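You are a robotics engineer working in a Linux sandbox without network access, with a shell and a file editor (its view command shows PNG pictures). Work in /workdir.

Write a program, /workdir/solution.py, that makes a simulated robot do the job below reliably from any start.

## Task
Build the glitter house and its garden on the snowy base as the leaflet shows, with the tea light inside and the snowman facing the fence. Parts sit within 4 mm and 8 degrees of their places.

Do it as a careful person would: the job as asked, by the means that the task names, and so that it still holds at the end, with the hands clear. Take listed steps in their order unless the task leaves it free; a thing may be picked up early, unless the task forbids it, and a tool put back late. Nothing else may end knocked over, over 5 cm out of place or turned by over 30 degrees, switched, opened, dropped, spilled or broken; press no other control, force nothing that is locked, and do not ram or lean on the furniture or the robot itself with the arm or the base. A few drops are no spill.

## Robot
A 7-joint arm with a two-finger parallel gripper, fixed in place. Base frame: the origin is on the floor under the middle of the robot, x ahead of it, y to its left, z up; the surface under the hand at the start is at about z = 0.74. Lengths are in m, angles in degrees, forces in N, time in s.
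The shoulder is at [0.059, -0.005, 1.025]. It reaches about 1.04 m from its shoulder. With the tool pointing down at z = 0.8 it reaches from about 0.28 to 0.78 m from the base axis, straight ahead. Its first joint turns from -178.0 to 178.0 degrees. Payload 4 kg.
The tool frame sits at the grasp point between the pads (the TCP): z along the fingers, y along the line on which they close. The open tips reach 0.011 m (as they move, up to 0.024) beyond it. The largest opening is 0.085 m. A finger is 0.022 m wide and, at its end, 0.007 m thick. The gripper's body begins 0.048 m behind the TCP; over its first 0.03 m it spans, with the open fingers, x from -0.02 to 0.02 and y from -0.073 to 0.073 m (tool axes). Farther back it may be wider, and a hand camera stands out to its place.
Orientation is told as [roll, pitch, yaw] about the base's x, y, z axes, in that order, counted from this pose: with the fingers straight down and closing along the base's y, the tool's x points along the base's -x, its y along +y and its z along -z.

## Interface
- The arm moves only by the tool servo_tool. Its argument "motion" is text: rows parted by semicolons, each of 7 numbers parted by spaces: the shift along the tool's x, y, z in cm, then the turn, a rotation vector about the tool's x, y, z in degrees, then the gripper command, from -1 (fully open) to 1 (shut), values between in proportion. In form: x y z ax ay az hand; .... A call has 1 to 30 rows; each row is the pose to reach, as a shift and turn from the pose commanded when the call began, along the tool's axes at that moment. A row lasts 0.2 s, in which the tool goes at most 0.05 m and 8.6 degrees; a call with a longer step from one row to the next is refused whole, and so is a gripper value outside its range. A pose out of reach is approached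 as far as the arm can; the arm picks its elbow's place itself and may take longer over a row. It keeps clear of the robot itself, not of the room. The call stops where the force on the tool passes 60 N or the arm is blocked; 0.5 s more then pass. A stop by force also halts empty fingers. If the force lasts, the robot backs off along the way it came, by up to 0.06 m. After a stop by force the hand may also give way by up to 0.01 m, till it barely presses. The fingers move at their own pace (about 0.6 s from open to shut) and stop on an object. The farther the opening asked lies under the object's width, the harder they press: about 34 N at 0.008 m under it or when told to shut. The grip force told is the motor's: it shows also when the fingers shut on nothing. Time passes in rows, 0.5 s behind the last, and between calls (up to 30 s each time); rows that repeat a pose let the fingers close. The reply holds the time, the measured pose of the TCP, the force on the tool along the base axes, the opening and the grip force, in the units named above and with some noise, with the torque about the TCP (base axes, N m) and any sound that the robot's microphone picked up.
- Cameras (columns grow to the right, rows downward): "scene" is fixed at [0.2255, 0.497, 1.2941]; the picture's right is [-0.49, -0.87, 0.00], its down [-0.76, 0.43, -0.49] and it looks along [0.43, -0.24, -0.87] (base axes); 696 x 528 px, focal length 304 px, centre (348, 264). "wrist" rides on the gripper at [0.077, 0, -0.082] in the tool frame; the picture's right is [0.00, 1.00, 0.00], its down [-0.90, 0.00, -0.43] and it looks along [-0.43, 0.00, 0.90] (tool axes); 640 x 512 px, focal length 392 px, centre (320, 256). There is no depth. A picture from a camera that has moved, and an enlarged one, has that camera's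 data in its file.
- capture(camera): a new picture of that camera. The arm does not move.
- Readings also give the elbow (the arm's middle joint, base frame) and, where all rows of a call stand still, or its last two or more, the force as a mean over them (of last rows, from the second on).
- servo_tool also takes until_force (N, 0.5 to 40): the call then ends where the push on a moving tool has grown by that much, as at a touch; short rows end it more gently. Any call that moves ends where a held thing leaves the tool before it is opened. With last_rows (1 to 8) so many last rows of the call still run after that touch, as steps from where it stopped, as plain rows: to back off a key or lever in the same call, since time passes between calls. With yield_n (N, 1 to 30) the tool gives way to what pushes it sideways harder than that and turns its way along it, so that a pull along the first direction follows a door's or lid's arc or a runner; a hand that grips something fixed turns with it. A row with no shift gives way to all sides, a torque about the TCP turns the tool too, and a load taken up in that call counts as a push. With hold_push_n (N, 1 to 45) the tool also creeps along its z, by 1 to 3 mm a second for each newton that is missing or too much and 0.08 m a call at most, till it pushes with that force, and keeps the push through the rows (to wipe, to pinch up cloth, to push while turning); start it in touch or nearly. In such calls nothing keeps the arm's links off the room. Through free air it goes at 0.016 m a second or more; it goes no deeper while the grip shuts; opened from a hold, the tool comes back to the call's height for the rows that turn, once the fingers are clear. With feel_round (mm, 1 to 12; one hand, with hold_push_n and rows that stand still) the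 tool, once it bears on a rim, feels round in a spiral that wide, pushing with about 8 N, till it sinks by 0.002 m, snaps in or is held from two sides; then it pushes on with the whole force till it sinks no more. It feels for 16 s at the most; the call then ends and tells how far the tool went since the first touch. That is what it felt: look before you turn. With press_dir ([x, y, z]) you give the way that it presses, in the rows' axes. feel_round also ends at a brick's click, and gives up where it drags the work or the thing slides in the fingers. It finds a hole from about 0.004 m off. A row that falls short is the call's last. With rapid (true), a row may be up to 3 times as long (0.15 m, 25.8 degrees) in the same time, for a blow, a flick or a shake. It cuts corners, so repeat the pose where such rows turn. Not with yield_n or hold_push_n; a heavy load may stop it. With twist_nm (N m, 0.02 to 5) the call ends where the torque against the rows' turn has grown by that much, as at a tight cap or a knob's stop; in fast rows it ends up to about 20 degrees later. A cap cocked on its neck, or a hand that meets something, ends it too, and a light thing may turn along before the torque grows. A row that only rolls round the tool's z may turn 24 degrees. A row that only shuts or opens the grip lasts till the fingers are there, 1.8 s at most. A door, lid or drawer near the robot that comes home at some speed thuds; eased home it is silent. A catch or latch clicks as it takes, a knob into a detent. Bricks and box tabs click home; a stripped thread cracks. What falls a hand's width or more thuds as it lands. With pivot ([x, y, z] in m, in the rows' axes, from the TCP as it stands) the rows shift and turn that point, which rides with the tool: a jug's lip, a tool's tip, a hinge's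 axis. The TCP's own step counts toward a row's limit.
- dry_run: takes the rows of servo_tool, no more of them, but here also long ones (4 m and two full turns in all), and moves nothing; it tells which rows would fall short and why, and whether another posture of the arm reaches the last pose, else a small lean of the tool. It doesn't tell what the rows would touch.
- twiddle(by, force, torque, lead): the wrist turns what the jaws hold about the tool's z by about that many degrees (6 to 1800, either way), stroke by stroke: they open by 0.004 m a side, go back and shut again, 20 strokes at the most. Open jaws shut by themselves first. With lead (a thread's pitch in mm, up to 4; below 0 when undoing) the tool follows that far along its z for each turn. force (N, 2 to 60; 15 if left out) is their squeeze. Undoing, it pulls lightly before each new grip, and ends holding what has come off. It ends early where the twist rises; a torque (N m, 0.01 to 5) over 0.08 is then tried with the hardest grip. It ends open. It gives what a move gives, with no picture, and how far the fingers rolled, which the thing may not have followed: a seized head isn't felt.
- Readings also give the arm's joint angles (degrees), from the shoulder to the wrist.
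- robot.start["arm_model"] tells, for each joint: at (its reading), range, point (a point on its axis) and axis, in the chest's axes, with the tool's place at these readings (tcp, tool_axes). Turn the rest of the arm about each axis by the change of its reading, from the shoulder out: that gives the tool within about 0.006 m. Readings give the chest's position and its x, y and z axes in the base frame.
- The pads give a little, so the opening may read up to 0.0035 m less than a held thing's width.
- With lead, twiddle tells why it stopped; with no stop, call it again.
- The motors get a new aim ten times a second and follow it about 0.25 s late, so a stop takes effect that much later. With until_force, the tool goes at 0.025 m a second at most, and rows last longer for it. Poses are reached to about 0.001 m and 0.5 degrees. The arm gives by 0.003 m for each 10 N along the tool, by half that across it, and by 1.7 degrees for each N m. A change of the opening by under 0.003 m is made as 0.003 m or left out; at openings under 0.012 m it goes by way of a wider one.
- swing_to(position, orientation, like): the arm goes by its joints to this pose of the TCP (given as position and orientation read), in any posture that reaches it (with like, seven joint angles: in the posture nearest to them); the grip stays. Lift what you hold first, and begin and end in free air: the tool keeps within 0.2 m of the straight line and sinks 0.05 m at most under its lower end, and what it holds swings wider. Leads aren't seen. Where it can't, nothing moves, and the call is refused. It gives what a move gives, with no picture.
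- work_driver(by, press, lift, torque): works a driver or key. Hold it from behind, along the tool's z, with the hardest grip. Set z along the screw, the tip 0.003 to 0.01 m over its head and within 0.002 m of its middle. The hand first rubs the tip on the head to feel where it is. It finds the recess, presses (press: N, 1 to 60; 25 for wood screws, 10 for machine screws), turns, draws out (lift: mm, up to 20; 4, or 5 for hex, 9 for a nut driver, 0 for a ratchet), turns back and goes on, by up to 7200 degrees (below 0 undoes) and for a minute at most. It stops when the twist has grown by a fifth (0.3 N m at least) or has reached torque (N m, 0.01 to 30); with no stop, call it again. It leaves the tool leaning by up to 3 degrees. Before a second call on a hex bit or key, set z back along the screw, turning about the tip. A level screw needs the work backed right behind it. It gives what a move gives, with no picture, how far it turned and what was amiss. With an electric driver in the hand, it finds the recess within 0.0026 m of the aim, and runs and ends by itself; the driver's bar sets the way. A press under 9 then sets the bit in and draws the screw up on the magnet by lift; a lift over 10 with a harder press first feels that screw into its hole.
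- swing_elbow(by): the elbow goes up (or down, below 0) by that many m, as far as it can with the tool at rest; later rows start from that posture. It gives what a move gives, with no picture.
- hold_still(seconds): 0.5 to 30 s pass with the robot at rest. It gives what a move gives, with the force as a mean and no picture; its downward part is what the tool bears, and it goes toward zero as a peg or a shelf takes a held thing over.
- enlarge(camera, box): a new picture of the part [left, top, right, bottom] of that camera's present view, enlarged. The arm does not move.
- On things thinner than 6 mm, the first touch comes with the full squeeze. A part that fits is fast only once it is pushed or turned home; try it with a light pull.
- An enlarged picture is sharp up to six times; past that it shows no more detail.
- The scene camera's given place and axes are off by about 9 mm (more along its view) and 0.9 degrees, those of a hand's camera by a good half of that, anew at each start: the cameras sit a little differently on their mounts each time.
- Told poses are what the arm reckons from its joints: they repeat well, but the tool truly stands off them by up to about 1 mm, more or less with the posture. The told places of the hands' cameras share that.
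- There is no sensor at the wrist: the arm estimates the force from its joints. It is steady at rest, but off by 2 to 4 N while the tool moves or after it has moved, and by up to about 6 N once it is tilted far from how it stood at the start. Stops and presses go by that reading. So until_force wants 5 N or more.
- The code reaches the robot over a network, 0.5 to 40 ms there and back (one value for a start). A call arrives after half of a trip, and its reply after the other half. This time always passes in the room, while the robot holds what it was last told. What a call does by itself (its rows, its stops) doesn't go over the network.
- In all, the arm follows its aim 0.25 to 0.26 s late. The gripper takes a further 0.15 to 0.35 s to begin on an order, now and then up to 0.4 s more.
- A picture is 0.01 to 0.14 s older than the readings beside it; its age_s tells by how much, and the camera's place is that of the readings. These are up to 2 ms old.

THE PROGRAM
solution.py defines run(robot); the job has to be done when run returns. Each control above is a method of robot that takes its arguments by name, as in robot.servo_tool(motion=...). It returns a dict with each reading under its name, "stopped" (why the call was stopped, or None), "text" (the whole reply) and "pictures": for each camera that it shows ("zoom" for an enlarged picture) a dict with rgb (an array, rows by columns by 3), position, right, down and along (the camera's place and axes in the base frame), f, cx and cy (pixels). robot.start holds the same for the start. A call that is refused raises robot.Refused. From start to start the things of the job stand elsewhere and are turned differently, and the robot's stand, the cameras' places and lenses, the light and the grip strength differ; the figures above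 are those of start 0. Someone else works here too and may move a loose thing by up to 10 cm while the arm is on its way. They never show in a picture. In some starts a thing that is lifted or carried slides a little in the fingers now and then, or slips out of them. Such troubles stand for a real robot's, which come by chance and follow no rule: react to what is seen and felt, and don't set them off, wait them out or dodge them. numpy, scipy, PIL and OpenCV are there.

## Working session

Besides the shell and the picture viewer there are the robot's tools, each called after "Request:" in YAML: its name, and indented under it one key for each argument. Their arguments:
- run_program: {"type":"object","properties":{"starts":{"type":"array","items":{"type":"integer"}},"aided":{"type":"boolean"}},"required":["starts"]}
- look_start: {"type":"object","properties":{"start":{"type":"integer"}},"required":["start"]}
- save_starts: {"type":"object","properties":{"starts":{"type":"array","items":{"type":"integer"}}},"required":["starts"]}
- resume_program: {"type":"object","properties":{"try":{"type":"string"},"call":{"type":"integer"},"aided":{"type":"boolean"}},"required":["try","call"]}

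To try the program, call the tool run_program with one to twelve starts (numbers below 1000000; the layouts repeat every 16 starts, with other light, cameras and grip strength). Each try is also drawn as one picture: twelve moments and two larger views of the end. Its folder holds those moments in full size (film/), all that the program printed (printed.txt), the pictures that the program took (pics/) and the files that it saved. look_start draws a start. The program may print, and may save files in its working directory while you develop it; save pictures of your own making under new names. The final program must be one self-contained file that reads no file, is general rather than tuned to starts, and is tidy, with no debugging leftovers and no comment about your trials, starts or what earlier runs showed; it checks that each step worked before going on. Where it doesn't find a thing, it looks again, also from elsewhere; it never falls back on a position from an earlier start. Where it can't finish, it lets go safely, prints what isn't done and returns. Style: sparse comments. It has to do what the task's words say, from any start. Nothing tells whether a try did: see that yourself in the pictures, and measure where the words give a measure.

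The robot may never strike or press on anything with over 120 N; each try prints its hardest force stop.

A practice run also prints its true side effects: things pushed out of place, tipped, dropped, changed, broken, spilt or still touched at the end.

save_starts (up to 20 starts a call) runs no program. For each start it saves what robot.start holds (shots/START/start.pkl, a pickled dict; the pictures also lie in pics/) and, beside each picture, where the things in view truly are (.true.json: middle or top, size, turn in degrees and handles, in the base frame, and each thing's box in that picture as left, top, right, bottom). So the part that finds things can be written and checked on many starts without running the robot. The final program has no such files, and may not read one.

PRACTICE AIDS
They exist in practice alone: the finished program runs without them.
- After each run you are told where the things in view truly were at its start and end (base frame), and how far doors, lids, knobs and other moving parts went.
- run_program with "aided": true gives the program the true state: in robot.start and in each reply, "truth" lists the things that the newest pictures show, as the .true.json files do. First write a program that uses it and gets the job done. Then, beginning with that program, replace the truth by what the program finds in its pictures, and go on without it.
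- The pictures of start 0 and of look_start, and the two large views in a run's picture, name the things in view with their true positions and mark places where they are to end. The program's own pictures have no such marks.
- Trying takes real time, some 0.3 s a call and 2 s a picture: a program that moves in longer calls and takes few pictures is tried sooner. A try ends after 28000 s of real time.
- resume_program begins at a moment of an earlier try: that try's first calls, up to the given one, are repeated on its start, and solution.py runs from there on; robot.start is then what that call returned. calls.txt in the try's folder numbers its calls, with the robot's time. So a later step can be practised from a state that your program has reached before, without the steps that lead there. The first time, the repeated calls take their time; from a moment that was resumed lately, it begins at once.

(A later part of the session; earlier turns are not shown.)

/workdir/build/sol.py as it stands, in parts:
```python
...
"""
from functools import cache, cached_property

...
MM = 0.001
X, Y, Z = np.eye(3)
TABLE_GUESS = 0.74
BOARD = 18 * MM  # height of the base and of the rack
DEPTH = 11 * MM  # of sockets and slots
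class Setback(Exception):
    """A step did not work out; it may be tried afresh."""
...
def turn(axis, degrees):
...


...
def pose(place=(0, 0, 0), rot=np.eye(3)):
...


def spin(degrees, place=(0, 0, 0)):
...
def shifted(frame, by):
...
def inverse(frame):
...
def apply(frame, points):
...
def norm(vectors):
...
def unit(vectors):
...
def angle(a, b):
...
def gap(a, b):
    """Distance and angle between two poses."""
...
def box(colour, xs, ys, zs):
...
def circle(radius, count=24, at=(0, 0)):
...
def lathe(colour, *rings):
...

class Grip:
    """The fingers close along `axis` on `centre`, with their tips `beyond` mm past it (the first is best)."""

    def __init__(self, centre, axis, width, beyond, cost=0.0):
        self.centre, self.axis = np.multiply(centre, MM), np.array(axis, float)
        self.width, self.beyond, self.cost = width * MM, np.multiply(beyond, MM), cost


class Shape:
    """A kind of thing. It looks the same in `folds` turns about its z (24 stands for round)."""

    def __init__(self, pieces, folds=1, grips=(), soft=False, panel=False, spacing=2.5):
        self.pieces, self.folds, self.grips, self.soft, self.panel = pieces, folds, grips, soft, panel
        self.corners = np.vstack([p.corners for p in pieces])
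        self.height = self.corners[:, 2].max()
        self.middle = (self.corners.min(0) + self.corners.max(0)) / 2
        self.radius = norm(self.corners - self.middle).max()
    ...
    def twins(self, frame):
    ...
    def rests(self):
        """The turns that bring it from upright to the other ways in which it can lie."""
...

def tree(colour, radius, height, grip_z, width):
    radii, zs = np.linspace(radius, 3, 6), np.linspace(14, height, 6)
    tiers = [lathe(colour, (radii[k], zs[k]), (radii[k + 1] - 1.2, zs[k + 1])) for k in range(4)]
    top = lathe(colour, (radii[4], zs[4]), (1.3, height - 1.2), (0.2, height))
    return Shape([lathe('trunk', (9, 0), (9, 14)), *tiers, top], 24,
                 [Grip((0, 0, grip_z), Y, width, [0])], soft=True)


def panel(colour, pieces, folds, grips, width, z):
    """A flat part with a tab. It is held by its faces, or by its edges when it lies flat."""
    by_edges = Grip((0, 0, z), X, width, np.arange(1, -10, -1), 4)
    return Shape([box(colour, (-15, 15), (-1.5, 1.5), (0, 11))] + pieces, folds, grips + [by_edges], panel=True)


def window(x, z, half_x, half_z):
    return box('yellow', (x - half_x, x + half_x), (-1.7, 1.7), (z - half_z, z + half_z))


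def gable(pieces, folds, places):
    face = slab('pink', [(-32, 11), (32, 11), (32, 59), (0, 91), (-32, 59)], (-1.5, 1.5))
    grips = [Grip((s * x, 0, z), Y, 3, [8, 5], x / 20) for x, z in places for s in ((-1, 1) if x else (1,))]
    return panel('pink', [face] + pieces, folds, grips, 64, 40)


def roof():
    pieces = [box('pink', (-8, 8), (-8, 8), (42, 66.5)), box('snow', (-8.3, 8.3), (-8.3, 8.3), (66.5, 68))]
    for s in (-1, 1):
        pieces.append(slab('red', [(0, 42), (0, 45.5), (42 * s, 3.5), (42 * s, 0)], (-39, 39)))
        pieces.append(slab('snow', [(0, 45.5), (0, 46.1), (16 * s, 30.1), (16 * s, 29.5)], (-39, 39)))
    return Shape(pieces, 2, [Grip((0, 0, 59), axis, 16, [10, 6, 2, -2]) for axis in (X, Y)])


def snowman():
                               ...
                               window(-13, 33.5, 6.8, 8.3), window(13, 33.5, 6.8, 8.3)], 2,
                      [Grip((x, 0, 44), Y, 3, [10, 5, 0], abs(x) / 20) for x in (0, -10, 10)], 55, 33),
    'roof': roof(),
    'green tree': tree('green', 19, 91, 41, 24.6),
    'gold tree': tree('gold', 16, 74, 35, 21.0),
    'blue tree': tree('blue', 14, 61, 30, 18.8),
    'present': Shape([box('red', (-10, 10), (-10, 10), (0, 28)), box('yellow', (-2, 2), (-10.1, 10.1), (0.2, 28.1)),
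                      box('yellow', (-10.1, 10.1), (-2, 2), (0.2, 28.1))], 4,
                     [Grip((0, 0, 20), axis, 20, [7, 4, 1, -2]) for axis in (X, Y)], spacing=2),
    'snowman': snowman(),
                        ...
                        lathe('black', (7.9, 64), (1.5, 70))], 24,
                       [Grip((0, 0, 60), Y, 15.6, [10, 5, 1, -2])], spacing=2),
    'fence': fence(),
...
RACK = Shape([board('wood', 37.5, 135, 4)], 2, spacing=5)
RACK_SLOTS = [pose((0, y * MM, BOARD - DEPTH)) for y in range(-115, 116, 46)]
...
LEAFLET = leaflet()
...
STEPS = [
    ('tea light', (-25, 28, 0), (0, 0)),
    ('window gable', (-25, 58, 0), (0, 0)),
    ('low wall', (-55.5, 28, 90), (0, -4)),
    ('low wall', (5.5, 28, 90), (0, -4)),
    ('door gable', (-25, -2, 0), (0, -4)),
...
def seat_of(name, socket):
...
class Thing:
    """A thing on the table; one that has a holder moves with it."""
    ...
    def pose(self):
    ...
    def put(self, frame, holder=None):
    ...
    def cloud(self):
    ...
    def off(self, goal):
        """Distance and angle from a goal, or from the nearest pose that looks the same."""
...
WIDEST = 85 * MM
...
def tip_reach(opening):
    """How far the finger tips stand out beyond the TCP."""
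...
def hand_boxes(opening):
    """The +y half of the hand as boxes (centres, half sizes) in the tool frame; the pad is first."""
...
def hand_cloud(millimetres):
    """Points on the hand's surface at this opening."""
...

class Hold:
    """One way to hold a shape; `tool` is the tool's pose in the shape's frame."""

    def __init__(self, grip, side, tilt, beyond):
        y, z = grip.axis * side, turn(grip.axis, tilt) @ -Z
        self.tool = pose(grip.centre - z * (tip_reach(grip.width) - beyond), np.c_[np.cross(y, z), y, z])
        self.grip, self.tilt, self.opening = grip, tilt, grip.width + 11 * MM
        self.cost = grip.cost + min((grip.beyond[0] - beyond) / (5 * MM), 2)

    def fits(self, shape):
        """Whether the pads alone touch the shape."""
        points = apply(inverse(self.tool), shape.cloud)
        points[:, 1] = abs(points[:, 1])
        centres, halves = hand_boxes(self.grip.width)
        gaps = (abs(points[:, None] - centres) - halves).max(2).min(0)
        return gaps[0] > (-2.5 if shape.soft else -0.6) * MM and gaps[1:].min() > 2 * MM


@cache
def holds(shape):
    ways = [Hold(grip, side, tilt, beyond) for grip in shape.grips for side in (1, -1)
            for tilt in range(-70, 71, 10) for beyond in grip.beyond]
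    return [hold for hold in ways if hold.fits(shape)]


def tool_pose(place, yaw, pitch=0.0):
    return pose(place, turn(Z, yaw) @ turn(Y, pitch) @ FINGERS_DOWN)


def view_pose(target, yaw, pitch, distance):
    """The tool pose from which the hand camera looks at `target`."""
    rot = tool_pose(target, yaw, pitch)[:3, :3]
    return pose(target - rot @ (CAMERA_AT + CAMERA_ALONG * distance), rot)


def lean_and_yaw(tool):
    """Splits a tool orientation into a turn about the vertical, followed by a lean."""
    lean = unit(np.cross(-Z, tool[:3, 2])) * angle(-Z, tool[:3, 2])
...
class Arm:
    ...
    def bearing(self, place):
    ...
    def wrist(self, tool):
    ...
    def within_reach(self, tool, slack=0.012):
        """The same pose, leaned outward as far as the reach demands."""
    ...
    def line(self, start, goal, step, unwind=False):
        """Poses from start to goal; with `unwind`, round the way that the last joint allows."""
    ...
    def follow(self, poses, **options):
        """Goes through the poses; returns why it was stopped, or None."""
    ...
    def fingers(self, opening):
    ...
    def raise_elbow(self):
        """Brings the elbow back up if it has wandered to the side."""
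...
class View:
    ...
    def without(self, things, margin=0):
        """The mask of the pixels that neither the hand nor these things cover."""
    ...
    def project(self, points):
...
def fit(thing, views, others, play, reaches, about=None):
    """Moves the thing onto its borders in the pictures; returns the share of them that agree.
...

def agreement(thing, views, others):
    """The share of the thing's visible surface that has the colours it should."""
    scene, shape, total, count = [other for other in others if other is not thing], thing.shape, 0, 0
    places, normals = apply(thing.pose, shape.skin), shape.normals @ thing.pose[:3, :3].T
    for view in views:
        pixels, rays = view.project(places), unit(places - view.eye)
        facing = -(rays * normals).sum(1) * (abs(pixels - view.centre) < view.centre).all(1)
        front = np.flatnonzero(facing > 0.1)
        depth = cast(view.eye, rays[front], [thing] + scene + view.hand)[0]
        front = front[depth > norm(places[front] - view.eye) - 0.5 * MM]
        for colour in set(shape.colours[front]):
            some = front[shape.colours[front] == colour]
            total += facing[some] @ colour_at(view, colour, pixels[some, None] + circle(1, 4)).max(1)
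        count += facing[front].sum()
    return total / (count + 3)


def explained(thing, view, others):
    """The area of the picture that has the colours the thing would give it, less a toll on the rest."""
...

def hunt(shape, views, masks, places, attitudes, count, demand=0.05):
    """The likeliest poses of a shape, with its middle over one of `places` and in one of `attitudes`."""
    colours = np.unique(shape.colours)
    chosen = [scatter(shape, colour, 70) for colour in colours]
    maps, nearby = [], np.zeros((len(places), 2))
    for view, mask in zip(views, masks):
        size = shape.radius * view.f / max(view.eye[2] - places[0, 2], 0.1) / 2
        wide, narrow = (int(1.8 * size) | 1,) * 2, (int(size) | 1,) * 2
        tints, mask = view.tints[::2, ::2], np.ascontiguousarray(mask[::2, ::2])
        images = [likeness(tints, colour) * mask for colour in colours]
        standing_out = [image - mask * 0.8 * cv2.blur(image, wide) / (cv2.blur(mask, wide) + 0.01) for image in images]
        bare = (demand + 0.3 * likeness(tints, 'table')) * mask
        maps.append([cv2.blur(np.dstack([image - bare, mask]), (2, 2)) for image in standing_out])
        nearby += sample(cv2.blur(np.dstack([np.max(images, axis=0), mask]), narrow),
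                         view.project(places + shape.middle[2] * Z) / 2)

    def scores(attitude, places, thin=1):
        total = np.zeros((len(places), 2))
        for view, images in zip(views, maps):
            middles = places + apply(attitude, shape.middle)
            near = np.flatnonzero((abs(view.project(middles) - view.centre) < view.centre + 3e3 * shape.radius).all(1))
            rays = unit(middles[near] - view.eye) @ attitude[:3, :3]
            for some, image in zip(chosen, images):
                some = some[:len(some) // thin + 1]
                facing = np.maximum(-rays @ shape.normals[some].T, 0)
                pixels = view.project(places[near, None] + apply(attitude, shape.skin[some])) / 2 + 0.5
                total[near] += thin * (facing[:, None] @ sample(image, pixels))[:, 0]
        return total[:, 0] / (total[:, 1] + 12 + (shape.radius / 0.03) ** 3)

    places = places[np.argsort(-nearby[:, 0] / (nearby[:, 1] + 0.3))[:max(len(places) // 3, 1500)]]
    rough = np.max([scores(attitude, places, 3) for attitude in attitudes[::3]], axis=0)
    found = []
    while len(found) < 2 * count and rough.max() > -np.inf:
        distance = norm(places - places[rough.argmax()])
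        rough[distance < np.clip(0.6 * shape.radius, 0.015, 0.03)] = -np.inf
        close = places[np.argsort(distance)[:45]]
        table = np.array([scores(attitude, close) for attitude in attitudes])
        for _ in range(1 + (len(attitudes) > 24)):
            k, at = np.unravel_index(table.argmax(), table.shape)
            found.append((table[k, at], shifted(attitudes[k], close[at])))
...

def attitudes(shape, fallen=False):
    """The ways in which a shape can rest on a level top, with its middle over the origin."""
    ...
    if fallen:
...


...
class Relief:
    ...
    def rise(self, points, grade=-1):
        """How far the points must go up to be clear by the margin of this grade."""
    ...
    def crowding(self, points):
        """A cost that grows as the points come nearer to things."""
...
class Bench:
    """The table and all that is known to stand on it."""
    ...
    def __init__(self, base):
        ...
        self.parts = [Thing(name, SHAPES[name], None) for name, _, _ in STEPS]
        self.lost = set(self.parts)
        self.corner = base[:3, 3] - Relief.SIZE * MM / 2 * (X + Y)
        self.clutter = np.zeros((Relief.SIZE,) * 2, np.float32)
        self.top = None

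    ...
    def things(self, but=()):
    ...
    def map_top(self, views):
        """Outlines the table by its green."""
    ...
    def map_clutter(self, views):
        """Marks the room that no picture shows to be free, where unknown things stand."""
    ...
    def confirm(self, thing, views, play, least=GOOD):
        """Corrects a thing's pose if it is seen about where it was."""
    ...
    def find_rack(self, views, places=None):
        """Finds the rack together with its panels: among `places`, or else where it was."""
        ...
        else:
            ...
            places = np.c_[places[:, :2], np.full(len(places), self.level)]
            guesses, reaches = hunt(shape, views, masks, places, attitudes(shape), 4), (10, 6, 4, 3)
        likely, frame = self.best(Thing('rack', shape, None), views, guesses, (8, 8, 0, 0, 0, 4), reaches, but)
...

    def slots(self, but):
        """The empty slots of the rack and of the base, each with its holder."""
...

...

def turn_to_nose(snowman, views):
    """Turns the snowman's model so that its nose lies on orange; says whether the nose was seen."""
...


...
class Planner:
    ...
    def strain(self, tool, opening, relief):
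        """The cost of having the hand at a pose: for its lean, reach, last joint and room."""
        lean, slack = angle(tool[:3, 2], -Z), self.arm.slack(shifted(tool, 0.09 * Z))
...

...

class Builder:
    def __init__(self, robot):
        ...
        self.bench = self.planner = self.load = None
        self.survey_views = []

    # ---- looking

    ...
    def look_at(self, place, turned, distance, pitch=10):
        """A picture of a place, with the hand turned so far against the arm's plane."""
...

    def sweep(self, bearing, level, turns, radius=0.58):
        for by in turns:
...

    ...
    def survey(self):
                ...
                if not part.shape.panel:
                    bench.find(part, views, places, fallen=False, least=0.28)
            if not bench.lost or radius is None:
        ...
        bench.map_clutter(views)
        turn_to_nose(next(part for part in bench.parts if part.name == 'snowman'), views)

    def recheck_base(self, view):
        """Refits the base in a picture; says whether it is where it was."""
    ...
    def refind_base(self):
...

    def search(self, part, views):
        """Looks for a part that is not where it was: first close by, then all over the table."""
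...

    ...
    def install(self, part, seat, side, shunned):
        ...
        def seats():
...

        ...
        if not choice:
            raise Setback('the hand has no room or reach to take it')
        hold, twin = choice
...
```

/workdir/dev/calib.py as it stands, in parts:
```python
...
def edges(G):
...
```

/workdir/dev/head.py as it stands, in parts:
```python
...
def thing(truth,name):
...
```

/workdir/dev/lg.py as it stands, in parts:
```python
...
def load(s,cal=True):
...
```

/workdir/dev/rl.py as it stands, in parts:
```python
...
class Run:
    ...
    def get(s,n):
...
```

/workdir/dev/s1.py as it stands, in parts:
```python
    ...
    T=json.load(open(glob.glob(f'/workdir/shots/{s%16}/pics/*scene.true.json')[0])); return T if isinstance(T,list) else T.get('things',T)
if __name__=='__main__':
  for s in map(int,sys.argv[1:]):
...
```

View /workdir/pics/b.png

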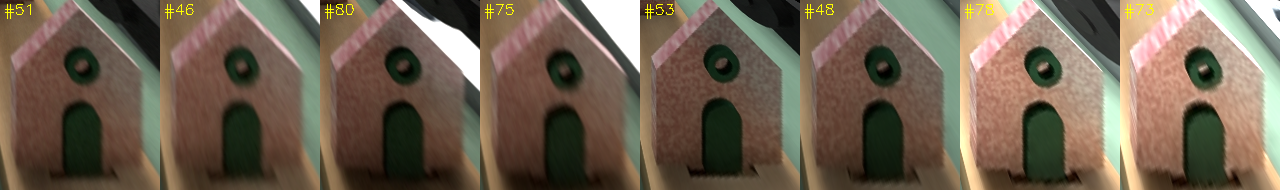

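```bash
cd /workdir; cp -r src dev/src_old; python3 - <<'E'
p='src/a_kit.py'; s=open(p).read()
def rep(a,b,cnt=1):
    global s
    assert s.count(a)>=1,a
    s=s.replace(a,b)
def between(a,b,new):
    global s
    i=s.index(a); j=s.index(b,i); s=s[:i]+new+s[j:]
between('class Grip:','class Shape:','''class Grip:
    """The fingers close along `axis` on `centre`, with their tips `beyond` mm past it (the first is best).

    They may come in at any of `tilts` about that axis, counted from straight above.
    """

    def __init__(self, centre, axis, width, beyond, cost=0.0, tilts=range(-180, 180, 10)):
        self.centre, self.axis = np.multiply(centre, MM), np.array(axis, float)
        self.width, self.beyond, self.cost, self.tilts = width * MM, np.multiply(beyond, MM), cost, tilts


''')
between('def tree(','def window(','''def tree(colour, radius, height, grip_z, width):
    radii, zs = np.linspace(radius, 3, 6), np.linspace(14, height, 6)
    tiers = [lathe(colour, (radii[k], zs[k]), (radii[k + 1] - 1.2, zs[k + 1])) for k in range(4)]
    top = lathe(colour, (radii[4], zs[4]), (1.3, height - 1.2), (0.2, height))
    grips, edge, taper = [], np.linspace(0, 11, 12), radius / (height - 14)
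    for tilt in range(0, 91, 10):  # tilted pads meet the cone where it is wider
        down, aside = edge * np.sin(np.radians(tilt)), edge * np.cos(np.radians(tilt))
        met = 2 * np.sqrt(((width / 2 + taper * down) ** 2 - aside ** 2).max())
        grips.append(Grip((0, 0, grip_z), Y, met, [0], tilts={tilt, -tilt}))
    return Shape([lathe('trunk', (9, 0), (9, 14)), *tiers, top], 24, grips, soft=True)


def panel(colour, pieces, folds, grips, width, z):
    """A flat part with a tab. It is held by its faces, or else by its edges.

    When it lies flat, the pads' lowest corners reach down to its underside.
    """
    by_edges = [Grip((0, 0, z), X, width, [5], 4, range(-20, 21, 10))]
    for tilt in [*range(-130, -19, 10), *range(20, 131, 10)]:
        ahead = turn(X, tilt) @ -Z
        down = np.sign(ahead[1]) * Y
        corner = 11 * unit(down - ahead * (ahead @ down).round(9))
        by_edges.append(Grip(z * Z + 1.5 * down - corner * (abs(tilt) != 90), X, width, [0], 4.5, [tilt]))
    return Shape([box(colour, (-15, 15), (-1.5, 1.5), (0, 11))] + pieces, folds, grips + by_edges, panel=True)


''')
rep("corner = 11 * unit(down - ahead * (ahead @ down).round(9))\n        by_edges.append(Grip(z * Z + 1.5 * down - corner * (abs(tilt) != 90), X, width, [0], 4.5, [tilt]))",
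    "corner = 11 * unit((down - ahead * (ahead @ down)).round(6))\n        by_edges.append(Grip(z * Z + 1.5 * down - corner, X, width, [0], 4.5, [tilt]))")
rep("    return Shape(pieces, 2, [Grip((0, 0, 59), axis, 16, [10, 6, 2, -2]) for axis in (X, Y)])",
    "    by_chimney = [Grip((0, 0, 59), axis, 16, [10, 6, 2, -2]) for axis in (X, Y)]\n    return Shape(pieces, 2, by_chimney + [Grip((0, 0, 38), Y, 78, [10, 6], 4)])")
rep("Y, 3, [10, 5, 0], abs(x) / 20) for x in (0, -10, 10)], 55, 33)","Y, 3, [10, 5, 0, -4], abs(x) / 20) for x in (0, -10, 10, -20, 20)], 55, 33)")
rep("tree('green', 19, 91, 41, 24.6)","tree('green', 19, 91, 41, 23.3)")
rep("tree('gold', 16, 74, 35, 21.0)","tree('gold', 16, 74, 35, 20.5)")
rep("tree('blue', 14, 61, 30, 18.8)","tree('blue', 14, 61, 30, 18.7)")
rep("[Grip((0, 0, 20), axis, 20, [7, 4, 1, -2]) for axis in (X, Y)], spacing=2)",
    "[Grip((0, 0, z), axis, 20, [7, 4, 1, -2], cost) for axis in (X, Y)\n                      for z, cost in ((20, 0), (12, 2))], spacing=2)")
rep("[Grip((0, 0, 60), Y, 15.6, [10, 5, 1, -2])], spacing=2)","[Grip((0, 0, 60), Y, 15.6, [10, 5, 1, -2, -5])], spacing=2)")
s+='''

class Spot(Thing):
    """A place to set a part. It comes down `side` mm off the place until it is just over it."""

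    def __init__(self, local, holder=None, cost=0.0, side=(0, 0)):
        super().__init__('spot', None, local, holder)
        self.cost, self.side = cost, np.r_[side, 0] * MM
'''
open(p,'w').write(s)

p='src/b_arm.py'; s=open(p).read()
between('class Hold:','def tool_pose','''class Hold:
    """One way to hold a shape; `tool` is the tool's pose in the shape's frame."""

    def __init__(self, grip, side, tilt, beyond):
        y, z = grip.axis * side, turn(grip.axis, tilt) @ -Z
        self.tool = pose(grip.centre - z * (tip_reach(grip.width) - beyond), np.c_[np.cross(y, z), y, z])
        self.grip, self.opening = grip, min(grip.width + 11 * MM, WIDEST)
        self.cost = grip.cost + min((grip.beyond[0] - beyond) / (5 * MM), 2)

    def fits(self, shape):
        """Whether the pads alone touch the shape."""
        points = apply(inverse(self.tool), shape.cloud)
        points[:, 1] = abs(points[:, 1])
        centres, halves = hand_boxes(self.grip.width)
        gaps = (abs(points[:, None] - centres) - halves).max(2).min(0)
        return (shape.soft or gaps[0] > -0.6 * MM) and gaps[1:].min() > 2 * MM

    def room(self, tool):
        """Points on the open hand, and on the finger tips once shut, which may brush the table."""
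        y, z = self.grip.width / 2 + 3 * MM, tip_reach(self.grip.width)
        tips = np.array([(x, side * y, z) for x in (-11 * MM, 0, 11 * MM) for side in (-1, 1)])
        return np.vstack([apply(tool, hand_cloud(round(self.opening / MM))), apply(tool, tips) + 1.2 * MM * Z])


@cache
def holds(shape):
    ways = [Hold(grip, side, tilt, beyond) for grip in shape.grips for side in (1, -1)
            for tilt in grip.tilts for beyond in grip.beyond]
    return [hold for hold in ways if hold.fits(shape)]


def way_out(tool):
    """The steepest way up that runs along the pads."""
    return unit(Z - tool[:3, 1] * tool[2, 1])


''')
open(p,'w').write(s)

p='src/d_match.py'; s=open(p).read()
rep('''def agreement(thing, views, others):
    """The share of the thing's visible surface that has the colours it should."""''','''def showing(thing, views, others):
    """How much of the thing's surface has the colours it should, and how much should be visible."""''')
rep('''    return total / (count + 3)
''','''    return total, count


def agreement(thing, views, others):
    total, count = showing(thing, views, others)
    return total / (count + 3)
''')
rep("def hunt(shape, views, masks, places, attitudes, count, demand=0.05):","def hunt(shape, views, masks, places, attitudes, peaks, turns):")
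rep('''    """The likeliest poses of a shape, with its middle over one of `places` and in one of `attitudes`."""''',
    '''    """The likeliest poses of a shape: so many `turns` of the `attitudes` at each of so many `peaks` of `places`."""''')
rep("bare = (demand + 0.3","bare = (0.05 + 0.3")
rep("view.project(places + shape.middle[2] * Z) / 2)","view.project(places + apply(attitudes[0], shape.middle)) / 2)")
between("    found = []\n    while len(found)","def attitudes",'''    rots, found = np.array(attitudes)[:, :3, :3], []
    while len(found) < peaks * turns and rough.max() > -np.inf:
        distance = norm(places - places[rough.argmax()])
        rough[distance < np.clip(0.6 * shape.radius, 0.015, 0.03)] = -np.inf
        close = places[np.argsort(distance)[:45]]
        table = np.array([scores(attitude, close) for attitude in attitudes])
        for _ in range(turns):
            k, at = np.unravel_index(table.argmax(), table.shape)
            found.append((table[k, at], shifted(attitudes[k], close[at])))
            table[(rots * rots[k]).sum((1, 2)) > 1 + 2 * np.cos(np.radians(35))] = -np.inf
    return [frame for score, frame in sorted(found, key=lambda pair: -pair[0])[:peaks * turns // 2] if score > 0]


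''')
s=s[:s.index('def attitudes')]+'''def resting(shape, rests):
    """A shape on a level top in all turns of these rests, with its middle over the origin."""
    folds = shape.folds if rests is UPRIGHT else 1
    rots = [turn(Z, yaw) @ rest for rest in rests for yaw in np.arange(0, 360 / folds, 15 if shape.radius < 0.1 else 4)]
    return [pose((*-(rot @ shape.middle)[:2], -(shape.corners @ rot[2]).min()), rot) for rot in rots]


def tumbled(shape):
    """A shape in any attitude, with its middle at the origin."""
    spread = 80 if shape.folds < 24 else 200
    tilts = np.degrees(np.arccos(np.linspace(1, -1, spread)))
    rots = [turn(Z, 137.5 * k) @ turn(X, tilt) @ turn(Z, yaw - 137.5 * k)
            for k, tilt in enumerate(tilts) for yaw in np.arange(0, 360 / shape.folds, 22.5)]
    return [pose(-rot @ shape.middle, rot) for rot in rots]
'''
open(p,'w').write(s)
p='src/a_kit.py'; s=open(p).read()
rep("X, Y, Z = np.eye(3)\n","X, Y, Z = np.eye(3)\nUPRIGHT = [np.eye(3)]\n")
open(p,'w').write(s)

p='src/e_bench.py'; s=open(p).read()
rep('''        self.lost = set(self.parts)
''','''        self.lost = set(self.parts)
        self.seats = {part: [Spot(twin, self.base, side=side) for twin in part.shape.twins(seat_of(name, socket))]
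                      for part, (name, socket, side) in zip(self.parts, STEPS)}
''')
rep("guesses, reaches = hunt(shape, views, masks, places, attitudes(shape), 4), (10, 6, 4, 3)","guesses, reaches = hunt(shape, views, masks, places, resting(shape, UPRIGHT), 4, 2), (10, 6, 4, 3)")
between("    def slots(self, but):","def turn_to_nose",'''    def sockets(self, part):
        """A part's seats and, for a panel, the other empty slots of the rack and the base."""
        slots = []
        if part.shape.panel:
            slots = [(slot, self.rack, 2) for slot in RACK_SLOTS if self.rack]
            slots += [(self.seats[other][0].local, self.base, 3) for other in self.parts if other.shape.panel]
        spots = [Spot(slot @ spin(yaw), holder, cost) for slot, holder, cost in slots for yaw in (0, 180)]
        taken = [other.pose[:3, 3] for other in self.things([part, self.base, self.rack])]
        return self.seats[part] + [spot for spot in spots if all(norm(spot.pose[:3, 3] - at) > 0.015 for at in taken)]

    def lodge(self, part):
        """Ties a part to the socket in which it stands, if any."""
        part.put(part.pose)
        for spot in self.sockets(part):
            distance, degrees = part.off(spot.pose)
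            if distance < 3.5 * MM and degrees < 7:
                part.put(min(part.shape.twins(spot.pose), key=lambda twin: gap(twin, part.pose)[1]), spot.holder)
                break

    def seated(self, part):
        distance, degrees = part.off(self.seats[part][0].pose) if part not in self.lost else (np.inf, np.inf)
        return part.holder is self.base and distance < MM and degrees < 1

    def guesses(self, part, views, places):
        """Poses to try, with the play of their fit: in a socket, standing, lying, and leaning on something."""
        shape, others = part.shape, self.things([part])
        sockets = [spot.pose for spot in self.sockets(part)[::shape.folds if shape.folds == 24 else 1]]
        yield ([frame for frame in sockets if agreement(Thing('', shape, frame), views, others) > 0.4],
               (1, 1, 0.5, 1, 1, 1.5))
        masks = [view.without(self.things([part, self.base, self.rack]), 1) for view in views]
        standing = [] if shape.panel else hunt(shape, views, masks, places, resting(shape, UPRIGHT), 8, 1)
        yield standing, (5, 5, 0, 0, 0, 10)
        yield hunt(shape, views, masks, places, resting(shape, shape.rests()), 5, 4), (5, 5, 0.2, 0.7, 0.7, 10)
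        levels = np.arange(-6 * MM, shape.radius + 0.03, 6 * MM)
        places = (places[::2] + levels[:, None, None] * Z).reshape(-1, 3)
        yield hunt(shape, views, masks, places, tumbled(shape), 2, 10), (5, 5, 5, 12, 12, 12)

    def find(self, part, views, places, least, kinds=4):
        """Looks for a part among `places`, by so many kinds of guesses; returns how well it matches, or 0."""
        best, choice = 0, None
        for toll, (guesses, play) in zip((0, 0.02, 0.04, 0.1)[:kinds], self.guesses(part, views, places)):
            likely, frame = self.best(part, views, guesses, play, (8, 6, 4, 3, 2, 2))
            if likely * (1 - toll) > best:
                best, choice = likely * (1 - toll), frame
            if best > 0.75:
                break
        if best < least:
            return 0
        part.put(choice)
        self.lost.discard(part)
        if part.name == 'snowman':
            turn_to_nose(part, views)
        self.lodge(part)
        return best

    def amiss(self, views):
        """The parts that the pictures show not to be where they were; those under the roof are left alone."""
        roof = [part.name for part in self.parts].index('roof')
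        parts = self.parts[roof if self.seated(self.parts[roof]) else 0:]
        seen = [(part, *showing(part, views, self.things())) for part in parts if part not in self.lost]
        return [part for part, total, count in seen if count > 60 and total < 0.3 * count]


''')
open(p,'w').write(s)
E
cat > src/f_plan.py <<'E'


# ---------------------------------------------------------------- choosing grips and ways

def lean_cost(tool):
    return (np.degrees(np.arccos(np.clip(-tool[2, 2], -1, 1))) / 25) ** 1.5


class Planner:
    def __init__(self, arm, bench):
        self.arm, self.bench = arm, bench

    def strain(self, tool, hold, relief):
        """The cost of having the hand at a pose: for its lean, reach, last joint and room."""
        slack = self.arm.slack(shifted(tool, 0.09 * Z))
        inner = norm((self.arm.wrist(tool) - self.arm.shoulder)[:2])
        if tool[2, 2] > -0.3 or slack < 0.01 or inner < 0.2:
            return np.inf
        cost = lean_cost(tool) + max(0.03 - slack, 0) * 40 + max(0.3 - inner, 0) * 20
        cost += max(abs(self.arm.winding(tool) + 180) - 155, 0) / 40
        return cost + relief.crowding(hold.room(tool))

    def best_spot(self, tool, hold, spots, relief):
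        """The cost of the best spot for a part that has the tool at this pose in its frame, and that spot."""
        costs = [self.strain(spot.pose @ tool, hold, relief) + spot.cost for spot in spots]
        return min(costs), spots[np.argmin(costs)]

    def grasp(self, shape, frame, spots, relief, shunned=()):
        """The best way to take a shape from a pose to one of the spots: cost, hold, and the pose's twin for it."""
        starts, options, placing = [frame], [], {}
        if shape.folds == 24:
            if frame[2, 2] < 0.97:
                level = unit(np.cross(Z, frame[:3, 2]) + 1e-6 * Y)
                frame = pose(frame[:3, 3], np.c_[np.cross(level, frame[:3, 2]), level, frame[:3, 2]])
            starts = shape.twins(frame)
        ups = np.array([spot.pose[2, :3] for spot in spots])
        for hold in holds(shape) if spots else ():
            least = lean_cost(np.diag([1, 1, (ups @ hold.tool[:3, 2]).min()]))
            for start in starts:
                tool = start @ hold.tool
                if abs(tool[2, 1]) < 0.75 and tool[2, 2] < -0.3:
                    cost = hold.cost + 10 * abs(tool[2, 1]) + sum(2 for other in shunned if gap(other, tool)[1] < 12)
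                    options.append((cost + least + lean_cost(tool), cost, hold, start))
        best = (np.inf, None, None)
        for least, cost, hold, start in sorted(options, key=lambda option: option[0]):
            if least >= best[0]:
                break
            tool = start @ hold.tool
            cost += self.strain(tool, hold, relief)
            if cost < best[0]:
                if hold not in placing:
                    placing[hold] = self.best_spot(hold.tool, hold, spots, relief)
                there, spot = placing[hold]
                cost += there + abs(self.arm.winding(spot.pose @ hold.tool) - self.arm.winding(tool)) / 600
                if cost < best[0]:
                    best = (cost, hold, start)
        return best

    def clearings(self, part, relief, count):
        """Free places on the table, handy for the arm and near the part, each with a cost."""
        room = np.vstack([circle(radius, 24) for radius in np.linspace(0, part.shape.radius + 0.012, 6)])
        room = np.insert(room, 2, 2 * MM, axis=1)
        places = [place for place in self.bench.places(step=0.025, beyond=-0.07)
                  if place[2] == self.bench.level and relief.rise(place + room) < 0]
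        costs = [abs(norm((place - self.arm.shoulder)[:2]) - 0.52) * 10 + norm(place - part.middle) * 3
                 for place in places]
        return [(places[k], costs[k]) for k in np.argsort(costs)[:count]]

    def stands(self, part, relief):
        """Where a part can be stood up, to be gripped afresh."""
        if part.shape.panel:
            return [spot for spot in self.bench.sockets(part) if part.off(spot.pose)[0] > 3 * MM]
        return [Spot(spin(yaw, place), cost=cost) for place, cost in self.clearings(part, relief, 5)
                for yaw in range(0, 360, 30)]

    def beds(self, part, relief):
        """Where and how a part can be laid down so that it can be stood up from there."""
        stands, beds = self.stands(part, relief), []
        for place, _ in self.clearings(part, relief, 7)[::3]:
            for attitude in resting(part.shape, part.shape.rests())[::3]:
                frame = shifted(attitude, place)
                cost = self.grasp(part.shape, frame, stands, relief)[0]
                if cost < np.inf:
                    beds += [Spot(twin, cost=cost) for twin in part.shape.twins(frame)]
        return beds

    def destinations(self, part, relief):
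        """Lists of spots for a part, the most wanted first."""
        if part.tilt < 30:
            yield self.bench.seats[part]
        yield self.stands(part, relief)
        if part.shape.folds > 1:
            yield self.bench.seats[part]
        yield self.beds(part, relief)

    def plan(self, part, shunned):
        """The hold for a part's next move, and the spots that it may go to."""
        relief = self.bench.relief([part])
        for spots in self.destinations(part, relief):
            _, hold, start = self.grasp(part.shape, part.pose, spots, relief, shunned)
            if hold is not None:
                part.put(start, part.holder)
                return hold, spots
        raise Setback('the hand has no room or reach to take it')

    def raise_clear(self, way, points, relief):
        """The least height at which a way keeps the points clear, and the way at that height."""
        height = min(way[0][2, 3], way[-1][2, 3])
        for _ in range(6):
            raised = [self.arm.within_reach(shifted(p, max(height - p[2, 3], 0) * Z), 0.008) for p in way]
            rises = [relief.rise(apply(p, points)) for p in raised]
            if max(rises) <= 0:
                return height, raised
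            height = max(height, *(p[2, 3] + rise for p, rise in zip(raised, rises) if rise > 0)) + 3 * MM
        return np.inf, None

    def route(self, goal, points, relief):
        """Up, over and down to the goal as low as is clear, bending toward the robot if that is much lower."""
        arm = self.arm
        start, goal = arm.pose, arm.within_reach(goal, 0.008)
        straight = [start] + arm.line(start, goal, 0.02, unwind=True)
        inward = unit((arm.shoulder - straight[len(straight) // 2][:3, 3]) * (1, 1, 0))
        bulge, routes = np.sin(np.linspace(0, np.pi, len(straight))), []
        for bend in (0, 0.08, 0.16):
            bent = [shifted(p, inward * bend * b) for p, b in zip(straight, bulge)]
            height, way = self.raise_clear(bent, points, relief)
            routes.append((height + 0.4 * bend, way))
            if height < self.bench.level + 0.2:
                break
        way = min(routes, key=lambda route: route[0])[1]
        if way is None:
            raise Setback('there is no clear way')
        return arm.line(start, way[0], 0.015) + way + way[-1:] + arm.line(way[-1], goal, 0.02)
E
python3 - <<'E'
p='/workdir/src/g_job.py'; s=open(p).read()
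head=s[:s.index('    def search(self, part, views):')]
head=head.replace("        self.survey_views = []\n","        self.hold, self.failures = None, (Setback, robot.Refused, ValueError)\n")
head=head.replace("""    def sweep(self""","""    def look_round(self, place, distance):
        return [self.look_at(place, turned, distance) for turned in (-270, -150, -30)]

    def sweep(self""")
head=head.replace("bench.find(part, views, places, fallen=False, least=0.28)","bench.find(part, views, places, least=0.28, kinds=2)")
head=head.replace("        turn_to_nose(next(part for part in bench.parts if part.name == 'snowman'), views)\n","")
s=head+'''    def search(self, part):
        """Looks for a part that is not where it was, first close by, then all over the table.

        Returns how well it matches. Its neighbours are looked for too, if they have been knocked aside.
        """
        bench, arm = self.bench, self.arm
        around = np.r_[(bench.base if part.local is None else part).middle[:2], bench.level]
        self.withdraw()
        arm.asked = WIDEST
        for everywhere in (False, True):
            bench.lost.add(part)
            if everywhere:
                self.travel(shifted(arm.pose, 0.1 * Z))
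                views = list(self.sweep(arm.bearing(bench.base.middle), bench.level, (35, 15, -5, -25, -45, -65)))
            else:
                views = self.look_round(around, 0.3)
            if part.shape.panel and not bench.find_rack(views):
                bench.find_rack(views, bench.places(bench.rack and bench.rack.middle, 0.15 if bench.rack else 0.65, 0.01))
            places = bench.places(step=5 * MM) if everywhere else bench.places(around, 0.16)
            for _ in range(2):
                if not bench.find(part, views, places, least=0.04, kinds=3):
                    break
                place = part.middle
                close = self.look_round(place, 0.19)
                likely = bench.find(part, close, bench.places(place, 0.035), least=0.25)
                if likely:
                    for other in bench.amiss(close):
                        bench.find(other, close + views, bench.places(other.middle, 0.12), Bench.GOOD, kinds=3)
                    return likely
                bench.lost.add(part)
                places = places[norm((places - place)[:, :2]) > 0.04]
        raise Setback('it was not found')

    def recheck(self, thing, view, least=Bench.GOOD):
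        """Refits a thing, and what holds it; says whether it is about where it was."""
        bench = self.bench
        if thing is bench.base:
            return self.recheck_base(view)
        if thing is bench.rack:
            return bench.find_rack([view])
        if thing.holder is not None:
            self.recheck(thing.holder, view)
            return bench.confirm(thing, [view], (0.7, 0.7, 0, 0, 0, 0.7), least)
        return bench.confirm(thing, [view], (4, 4, 0, 0, 0, 6) if thing.tilt < 1 else (3, 3, 0, 0, 0, 4), least)

    # ---- moving

    def points(self):
        hand = hand_cloud(round(max(self.arm.opening, self.arm.asked) / MM))
        return hand if self.load is None else np.vstack([hand, apply(self.load.local, self.load.shape.cloud)])

    def clear_of(self, tool, way=Z):
        """The pose moved up this way as far as needed to be well clear of everything."""
        relief, points = self.bench.relief([self.load]), self.points()
        for _ in range(3):
            tool = shifted(tool, max(relief.rise(apply(tool, points)) + MM, 0) * way / way[2])
        return tool

    def go(self, poses, **options):
        """Follows poses; a stop is a setback unless it was asked for, and so is losing the load."""
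        arm, part = self.arm, self.load
        stopped = arm.follow(poses, **options)
        if part is not None and 'left the tool' in (stopped or ''):
            arm.fingers(arm.asked)
        if part is not None and arm.opening < arm.asked + MM:
            part.put(part.pose)
            self.bench.lost.add(part)
            self.load = None
            raise Setback('it slipped out of the fingers')
        if stopped and 'until_force' not in options:
            raise Setback(stopped)
        return stopped

    def travel(self, goal):
        self.go(self.planner.route(goal, self.points(), self.bench.relief([self.load])))
        self.arm.raise_elbow()

    def feel(self, goal, step=6 * MM, force=8):
        """Moves slowly to a pose; says whether something stopped the hand short of it."""
        stopped = self.go(self.arm.line(self.arm.pose, goal, step), until_force=force)
        return bool(stopped) and gap(self.arm.pose, goal)[0] > 1.5 * MM

    def lift(self, by):
        self.go(self.arm.line(self.arm.pose, shifted(self.arm.pose, by * Z), 4 * MM))

    def settle(self, goal):
        """Takes out what a longer move has left over."""
        for least in (0.3, 0.7):
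            distance, degrees = gap(self.arm.pose, goal)
            if distance < least * MM and degrees < least or self.feel(goal):
                break

    def withdraw(self):
        """Takes the empty hand up and out from among the things."""
        arm = self.arm
        self.go(arm.line(arm.pose, arm.within_reach(self.clear_of(arm.pose, way_out(arm.pose)), 0.008), 0.012))

    # ---- picking

    def approach(self, part, shunned):
        """Brings the open hand over the part and makes sure of its pose.

        Returns the hold, the spots to go to, and how well the part must match between the fingers.
        """
        bench, least = self.bench, Bench.GOOD
        for _ in range(5):
            if part in bench.lost:
                least = min(least, self.search(part)) * 0.6
                if bench.seated(part):
                    return None
            hold, spots = self.planner.plan(part, shunned)
            before, self.arm.asked = part.pose, hold.opening
            self.travel(self.clear_of(before @ hold.tool, way_out(before @ hold.tool)))
            view = self.look()
            if not self.recheck(part, view, least):
                bench.lost.add(part)
                continue
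            if part.name == 'snowman' and part.tilt < 30:
                self.find_face(part, [view])
            distance, degrees = gap(before, part.pose)
            if distance < 4 * MM and degrees < 7 and gap(self.arm.pose, view.hand[0].pose)[0] < MM:
                return hold, spots, least / 2
        raise Setback('it does not stay put')

    def find_face(self, snowman, views):
        for turned in (-90, -210, -330, None):
            before = snowman.pose
            if turn_to_nose(snowman, views):
                self.bench.confirm(snowman, views, (1, 1, 0, 0, 0, 5), 0.2)
                if gap(before, snowman.pose)[1] < 7:
                    snowman.put(before, snowman.holder)
                return
            if turned is not None:
                views.append(self.look_at(snowman.middle, turned, 0.2, 18))
        raise Setback('its nose was not seen')

    def close_on(self, part, hold):
        """Closes the fingers: hard on rigid parts, and on the soft trees just enough for a steady grip."""
        arm, width = self.arm, hold.grip.width
        if not part.shape.soft:
            arm.fingers(max(width - 5 * MM, 0))
            return arm.squeeze > 8 and arm.asked + MM < arm.opening < width + 2.5 * MM
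        for _ in range(3):
            arm.fingers(width - 3.4 * MM)
            if arm.opening > arm.asked + 2.2 * MM:
                return True
            width = arm.opening
            arm.fingers(hold.opening)
        return False

    def pick(self, part, hold, least):
        arm, tool = self.arm, part.pose @ hold.tool
        way = way_out(tool)
        self.settle(shifted(tool, way / way[2] * (arm.pose[2, 3] - tool[2, 3])))
        if self.feel(tool):
            raise Setback('the fingers met something on the way down')
        if not self.bench.confirm(part, [self.look()], (2, 2, 0, 0, 0, 1), least):
            raise Setback('it is not between the fingers')
        tool = part.pose @ hold.tool
        self.settle(tool)
        if not self.close_on(part, hold):
            raise Setback('the fingers did not get hold of it')
        along = apply(inverse(arm.pose), tool[:3, 3]) * (1, 0, 1)
        part.holder, part.local = arm, pose(along) @ inverse(hold.tool)
        self.load, self.hold = part, hold
        self.lift(0.016)

    # ---- placing

    def measure_load(self, view, doubt=False):
        """Finds how the part sits in the fingers, in case it has slid or turned."""
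        part, y = self.load, self.arm.pose[:3, 1]
        others, across = self.bench.things([part]), unit(np.cross(y, Z))
        pads = apply(self.arm.pose, apply(inverse(self.hold.tool), self.hold.grip.centre))
        about, start = pose(pads, np.c_[across, y, np.cross(across, y)]), part.pose
        swing, roll = 0.4 if part.shape.panel and not doubt else 3, 2 if part.name == 'snowman' else 0.5
        play = (1 if doubt else 0.5, 0.3, 3, roll, swing, roll)

        def trial(down, swung):
            part.put(shifted(about, -down * MM * Z) @ pose(rot=turn(Y, swung)) @ inverse(about) @ start, self.arm)
            share = fit(part, [view], others, play, (7, 4, 3, 2, 1.5), about)
            return share, explained(part, view, others), part.local

        share, area, local = trial(0, 0)
        if share < 0.55 or doubt:
            trials = [trial(down, swung) for down in (0, 8) for swung in (0, -12, 12, -30, 30, -55, 55)]
            best = max(trials, key=lambda result: result[0] * result[1])
            if best[0] > max(share, 0.5) and best[1] > 1.15 * area:
                share, area, local = best
        part.local = local
        if share < 0.3:
            part.put(start, self.arm)

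    def put_in(self, spots, doubt=False):
        """Carries the load to the best of the spots and lowers it in by feel; returns that spot."""
        arm, part, bench = self.arm, self.load, self.bench

        def choose(spots):
            cost, spot = self.planner.best_spot(inverse(part.local), self.hold, spots, bench.relief([part]))
            if cost == np.inf:
                raise Setback('there is no room for the hand')
            return spot

        def tool(height, aside=0, yaw=0):
            middle = apply(spot.pose, part.shape.middle * Z)
            return spin(yaw, middle + height * Z + aside) @ shifted(spot.pose, -middle) @ inverse(part.local)

        def look(doubt):
            view = self.look()
            self.measure_load(view, doubt)
            return spot.holder is None or self.recheck(spot.holder, view)

        spot = choose(spots)
        for _ in range(4):
            side = bench.base.pose[:3, :3] @ spot.side
            self.travel(self.clear_of(tool(DEPTH + 0.012, side)))
            if not look(doubt) and spot.holder is bench.base:
                self.refind_base()
            elif gap(arm.pose, tool(0))[1] < 8 and norm((arm.pose - tool(0, side))[:2, 3]) < 8 * MM:
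                break
            spot = choose(spots)
        if arm.pose[2, 3] > tool(DEPTH + 0.022)[2, 3]:
            self.settle(tool(arm.pose[2, 3] - tool(0)[2, 3], side))
            if self.feel(tool(DEPTH + 0.008, side)):
                self.lift(0.008)
            look(False)
        for along, across, yaw in (SQUARE_TRIES if part.name in ('snowman', 'present') else TRIES):
            aside = (unit(np.cross(arm.pose[:3, 1], Z)) * along + arm.pose[:3, 1] * across) * MM
            self.settle(tool(DEPTH + 3 * MM, aside, yaw))
            self.feel(tool(-MM, aside, yaw), 1.5 * MM, 6 if part.shape.soft else 8)
            look(False)
            if arm.pose[2, 3] < tool(4.5 * MM)[2, 3]:
                return spot
            self.lift(tool(DEPTH + 6 * MM)[2, 3] - arm.pose[2, 3])
            look(True)
            if gap(arm.pose, tool(0))[1] > 15:
                raise Setback('it turned in the fingers')
        raise Setback('it does not go in')

    def let_go(self, spot=None):
        part, self.load = self.load, None
        part.put(part.pose)
        self.arm.fingers(self.hold.opening - 3 * MM)
        if spot is None:
            self.bench.lost.add(part)
        else:
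            part.put(spot.pose, spot.holder)
        self.withdraw()

    def check(self, part):
        """Looks from two sides at how a part has come to sit."""
        bench, views = self.bench, [self.look()]
        self.recheck_base(views[0])
        winding = self.arm.winding(self.arm.pose)
        views.append(self.look_at(part.middle, winding + (60 if winding < -180 else -60), 0.19, 0))
        if bench.confirm(part, views, (1.5, 1.5, 4, 3, 3, 3), 0.3):
            bench.lodge(part)
        if not bench.seated(part):
            bench.lost.add(part)

    def move(self, part, shunned):
        """Takes a part to its seat, or to where it can be gripped better."""
        choice = self.approach(part, shunned)
        if choice is not None:
            (hold, spots, least), fallen = choice, part.tilt > 10
            shunned.append(part.pose @ hold.tool)
            self.pick(part, hold, least)
            self.let_go(self.put_in(spots, doubt=fallen))
            if self.bench.seated(part):
                self.check(part)

    def put_down(self):
        """Frees the hand after a setback: the load is stood up somewhere, or else laid down as it is held."""
        arm, part = self.arm, self.load
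        if part is None:
            return arm.fingers(max(arm.opening + 8 * MM, arm.asked))
        relief = self.bench.relief([part])
        try:
            stands = [spot for spot in self.planner.stands(part, relief) if spot not in self.bench.seats[part]]
            return self.let_go(self.put_in(stands))
        except self.failures:
            if self.load is None:
                return None
        for place, _ in self.planner.clearings(part, relief, 1):
            self.travel(self.clear_of(shifted(arm.pose, place - part.middle)))
        self.feel(shifted(arm.pose, (self.bench.level - part.cloud[:, 2].min() - 2 * MM) * Z), 3 * MM, 6)
        return self.let_go()

    def inspect(self):
        """Looks the work over; a part that is amiss is looked for, so that it can be set right."""
        bench = self.bench
        self.arm.asked = WIDEST
        views = self.look_round(bench.base.middle, 0.28)
        if not self.recheck_base(views[-1]):
            self.refind_base()
        for part in bench.amiss(views):
            self.search(part)

    def undone(self):
        return [part for part in self.bench.parts if not self.bench.seated(part)]

    def build(self):
        self.survey()
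        shunned, tries = defaultdict(list), Counter()
        while self.undone():
            part = self.undone()[0]
            tries[part] += 1
            if tries[part] > 8:
                raise Setback(f'the {part.name} could not be put in place')
            try:
                self.move(part, shunned[part])
                if not self.undone():
                    self.inspect()
            except self.failures as failure:
                print(f'{part.name}: {failure}')
                with suppress(*self.failures):
                    self.put_down()

    def stand_back(self):
        if self.load is not None:
            self.let_go()
        self.withdraw()
        self.travel(shifted(self.arm.pose, 0.06 * Z))


def run(robot):
    builder = Builder(robot)
    try:
        builder.build()
    except builder.failures as failure:
        print(f'Stopped: {failure}')
    if builder.bench is None:
        print('Nothing is built.')
        return
    with suppress(*builder.failures):
        builder.stand_back()
    undone = [part.name for part in builder.undone()]
    print('Not in place: ' + ', '.join(undone) if undone else 'The house and its garden are built.')
'''
s=s.replace('''class Builder:''','''# Where to try a part that does not go in: mm along and across the pads, and degrees about the vertical.
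TRIES = [(0, 0, 0), (0, 0, 0), (2, 0, 0), (-2, 0, 0), (0, 1.5, 0), (0, -1.5, 0), (4, 0, 0), (-4, 0, 0)]
SQUARE_TRIES = [(0, 0, 0), (0, 0, 3.5), (0, 0, -3.5), (0, 0, 7), (0, 0, -7)] + TRIES[2:6]


class Builder:''')
open(p,'w').write(s)
p='/workdir/src/a_kit.py'; s=open(p).read()
s=s.replace("from functools import","from collections import Counter, defaultdict\nfrom contextlib import suppress\nfrom functools import")
open(p,'w').write(s)
E
cat src/*.py > build/sol.py; python3 -m pyflakes build/sol.py 2>&1 | head
```

```text
python3.13: No module named pyflakes
```

```bash
cd /workdir/dev; cat > p1.py <<'E'
from rl import *
import types
def scene(run,layout):
    R=Run(run); st=pickle.load(open(f'/workdir/shots/{layout}/start.pkl','rb')); arm=Arm(types.SimpleNamespace(start=st))
    n=[k for k,l in R.L.items() if len(l[3])==17][0]; th=R.L[n][3]; D=dict(th)
    b=Bench(D['base']); b.rack=Thing('rack',RACK,D['rack']); b.leaflet=Thing('leaflet',LEAFLET,D['leaflet'])
    V=[R.get(k)[0] for k in list(R.L)[:9]]
    for p,(a,f) in zip(b.parts,th[3:]): p.put(f); b.lost.discard(p)
    for p in b.parts: b.lodge(p)
    b.map_top(V[:6]); b.map_clutter(V)
    return arm,b
if __name__=='__main__':
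    arm,b=scene(sys.argv[1],int(sys.argv[2])); P=Planner(arm,b); rng=np.random.default_rng(1)
    for p in b.parts:
        home=p.middle; out=[]; t=time.process_time()
        for rest in p.shape.rests():
            o=''
            for k in range(int(sys.argv[3])):
                rel=b.relief([p])
                for _ in range(200):
                    at=home+(b.seats[p][0].pose[:3,3]-home)*rng.random()+rng.normal(0,.03,3); at[2]=b.level
                    A=resting(p.shape,[rest]); f=shifted(A[rng.integers(len(A))],at)
                    r=rel.rise(apply(f,p.shape.cloud),0); 
                    on=(abs(apply(inverse(b.base.pose),apply(f,p.shape.middle)))[:2]<(.1,.065)).all()
                    if on and r<.0195: f=shifted(f,BOARD*Z); break
                    if r<.001: break
                p.put(f); s='B' if on else 'T'
                for step in range(4):
                    try: h,sp=P.plan(p,[])
                    except Setback: s+='X'; break
                    c,spot=P.best_spot(h.tool,h,sp,rel); s+='(%d,%d)'%(angle((p.pose@h.tool)[:3,2],-Z),angle((spot.pose@h.tool)[:3,2],-Z))
                    p.put(spot.pose,spot.holder)
                    if b.seated(p): break
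                else: s+='LOOP'
                o+=' '+s
            out.append('%d:'%angle(rest[:,2],Z)+o)
        print(p.name,len(holds(p.shape)),'%.0fs'%(time.process_time()-t),' | '.join(out),flush=True)
        p.put(b.seats[p][0].pose,b.base)
E
timeout 560 python3 p1.py 012_start24 8 3
```

```text
tea light 432 357s 89: B(40,50)(0,0) B(30,60)(0,0) T(30,60)(0,0) | 135: B(25,21)(40,50)(0,0) B(25,21)(40,50)(0,0) B(25,21)(40,50)(0,0)
window gable 436 3s 89: TX B(30,60) BX
low wall 1012 4s 89: B(10,10)(50,40)(0,0) B(60,30)(0,0) BX
low wall 1012 3s 89: BX B(10,10)(40,50)(0,0) B(50,40)(10,10)
door gable 260 4s 93: B(23,70)(0,0) B(63,30)(0,0) B(53,40)(0,0) | 93: B(23,70)(0,0) B(43,50)(0,0) B(13,13)(33,60)(0,0)
roof 388 69s 117: T(47,70)(0,0) B(47,70)(0,0) T(17,17)(57,60)(0,0) | 125: TX TX TX | 125: BX TX TX | 89: T(30,60)(0,0) T(20,70)(0,0) T(20,70)(0,0) | 144: TX TX TX | 179: TX TX TX
blue tree 38 12s 103: T(19,15)(53,50)(0,0) T(19,15)(43,60)(0,0) T(33,70)(0,0)
gold tree 38 13s 102: T(12,14)(52,50)(0,0) B(52,50)(0,0) BX
green tree 38 13s 101: B(18,13)(41,60)(0,0) T(31,70)(0,0) B(18,13)(41,60)(0,0)
```

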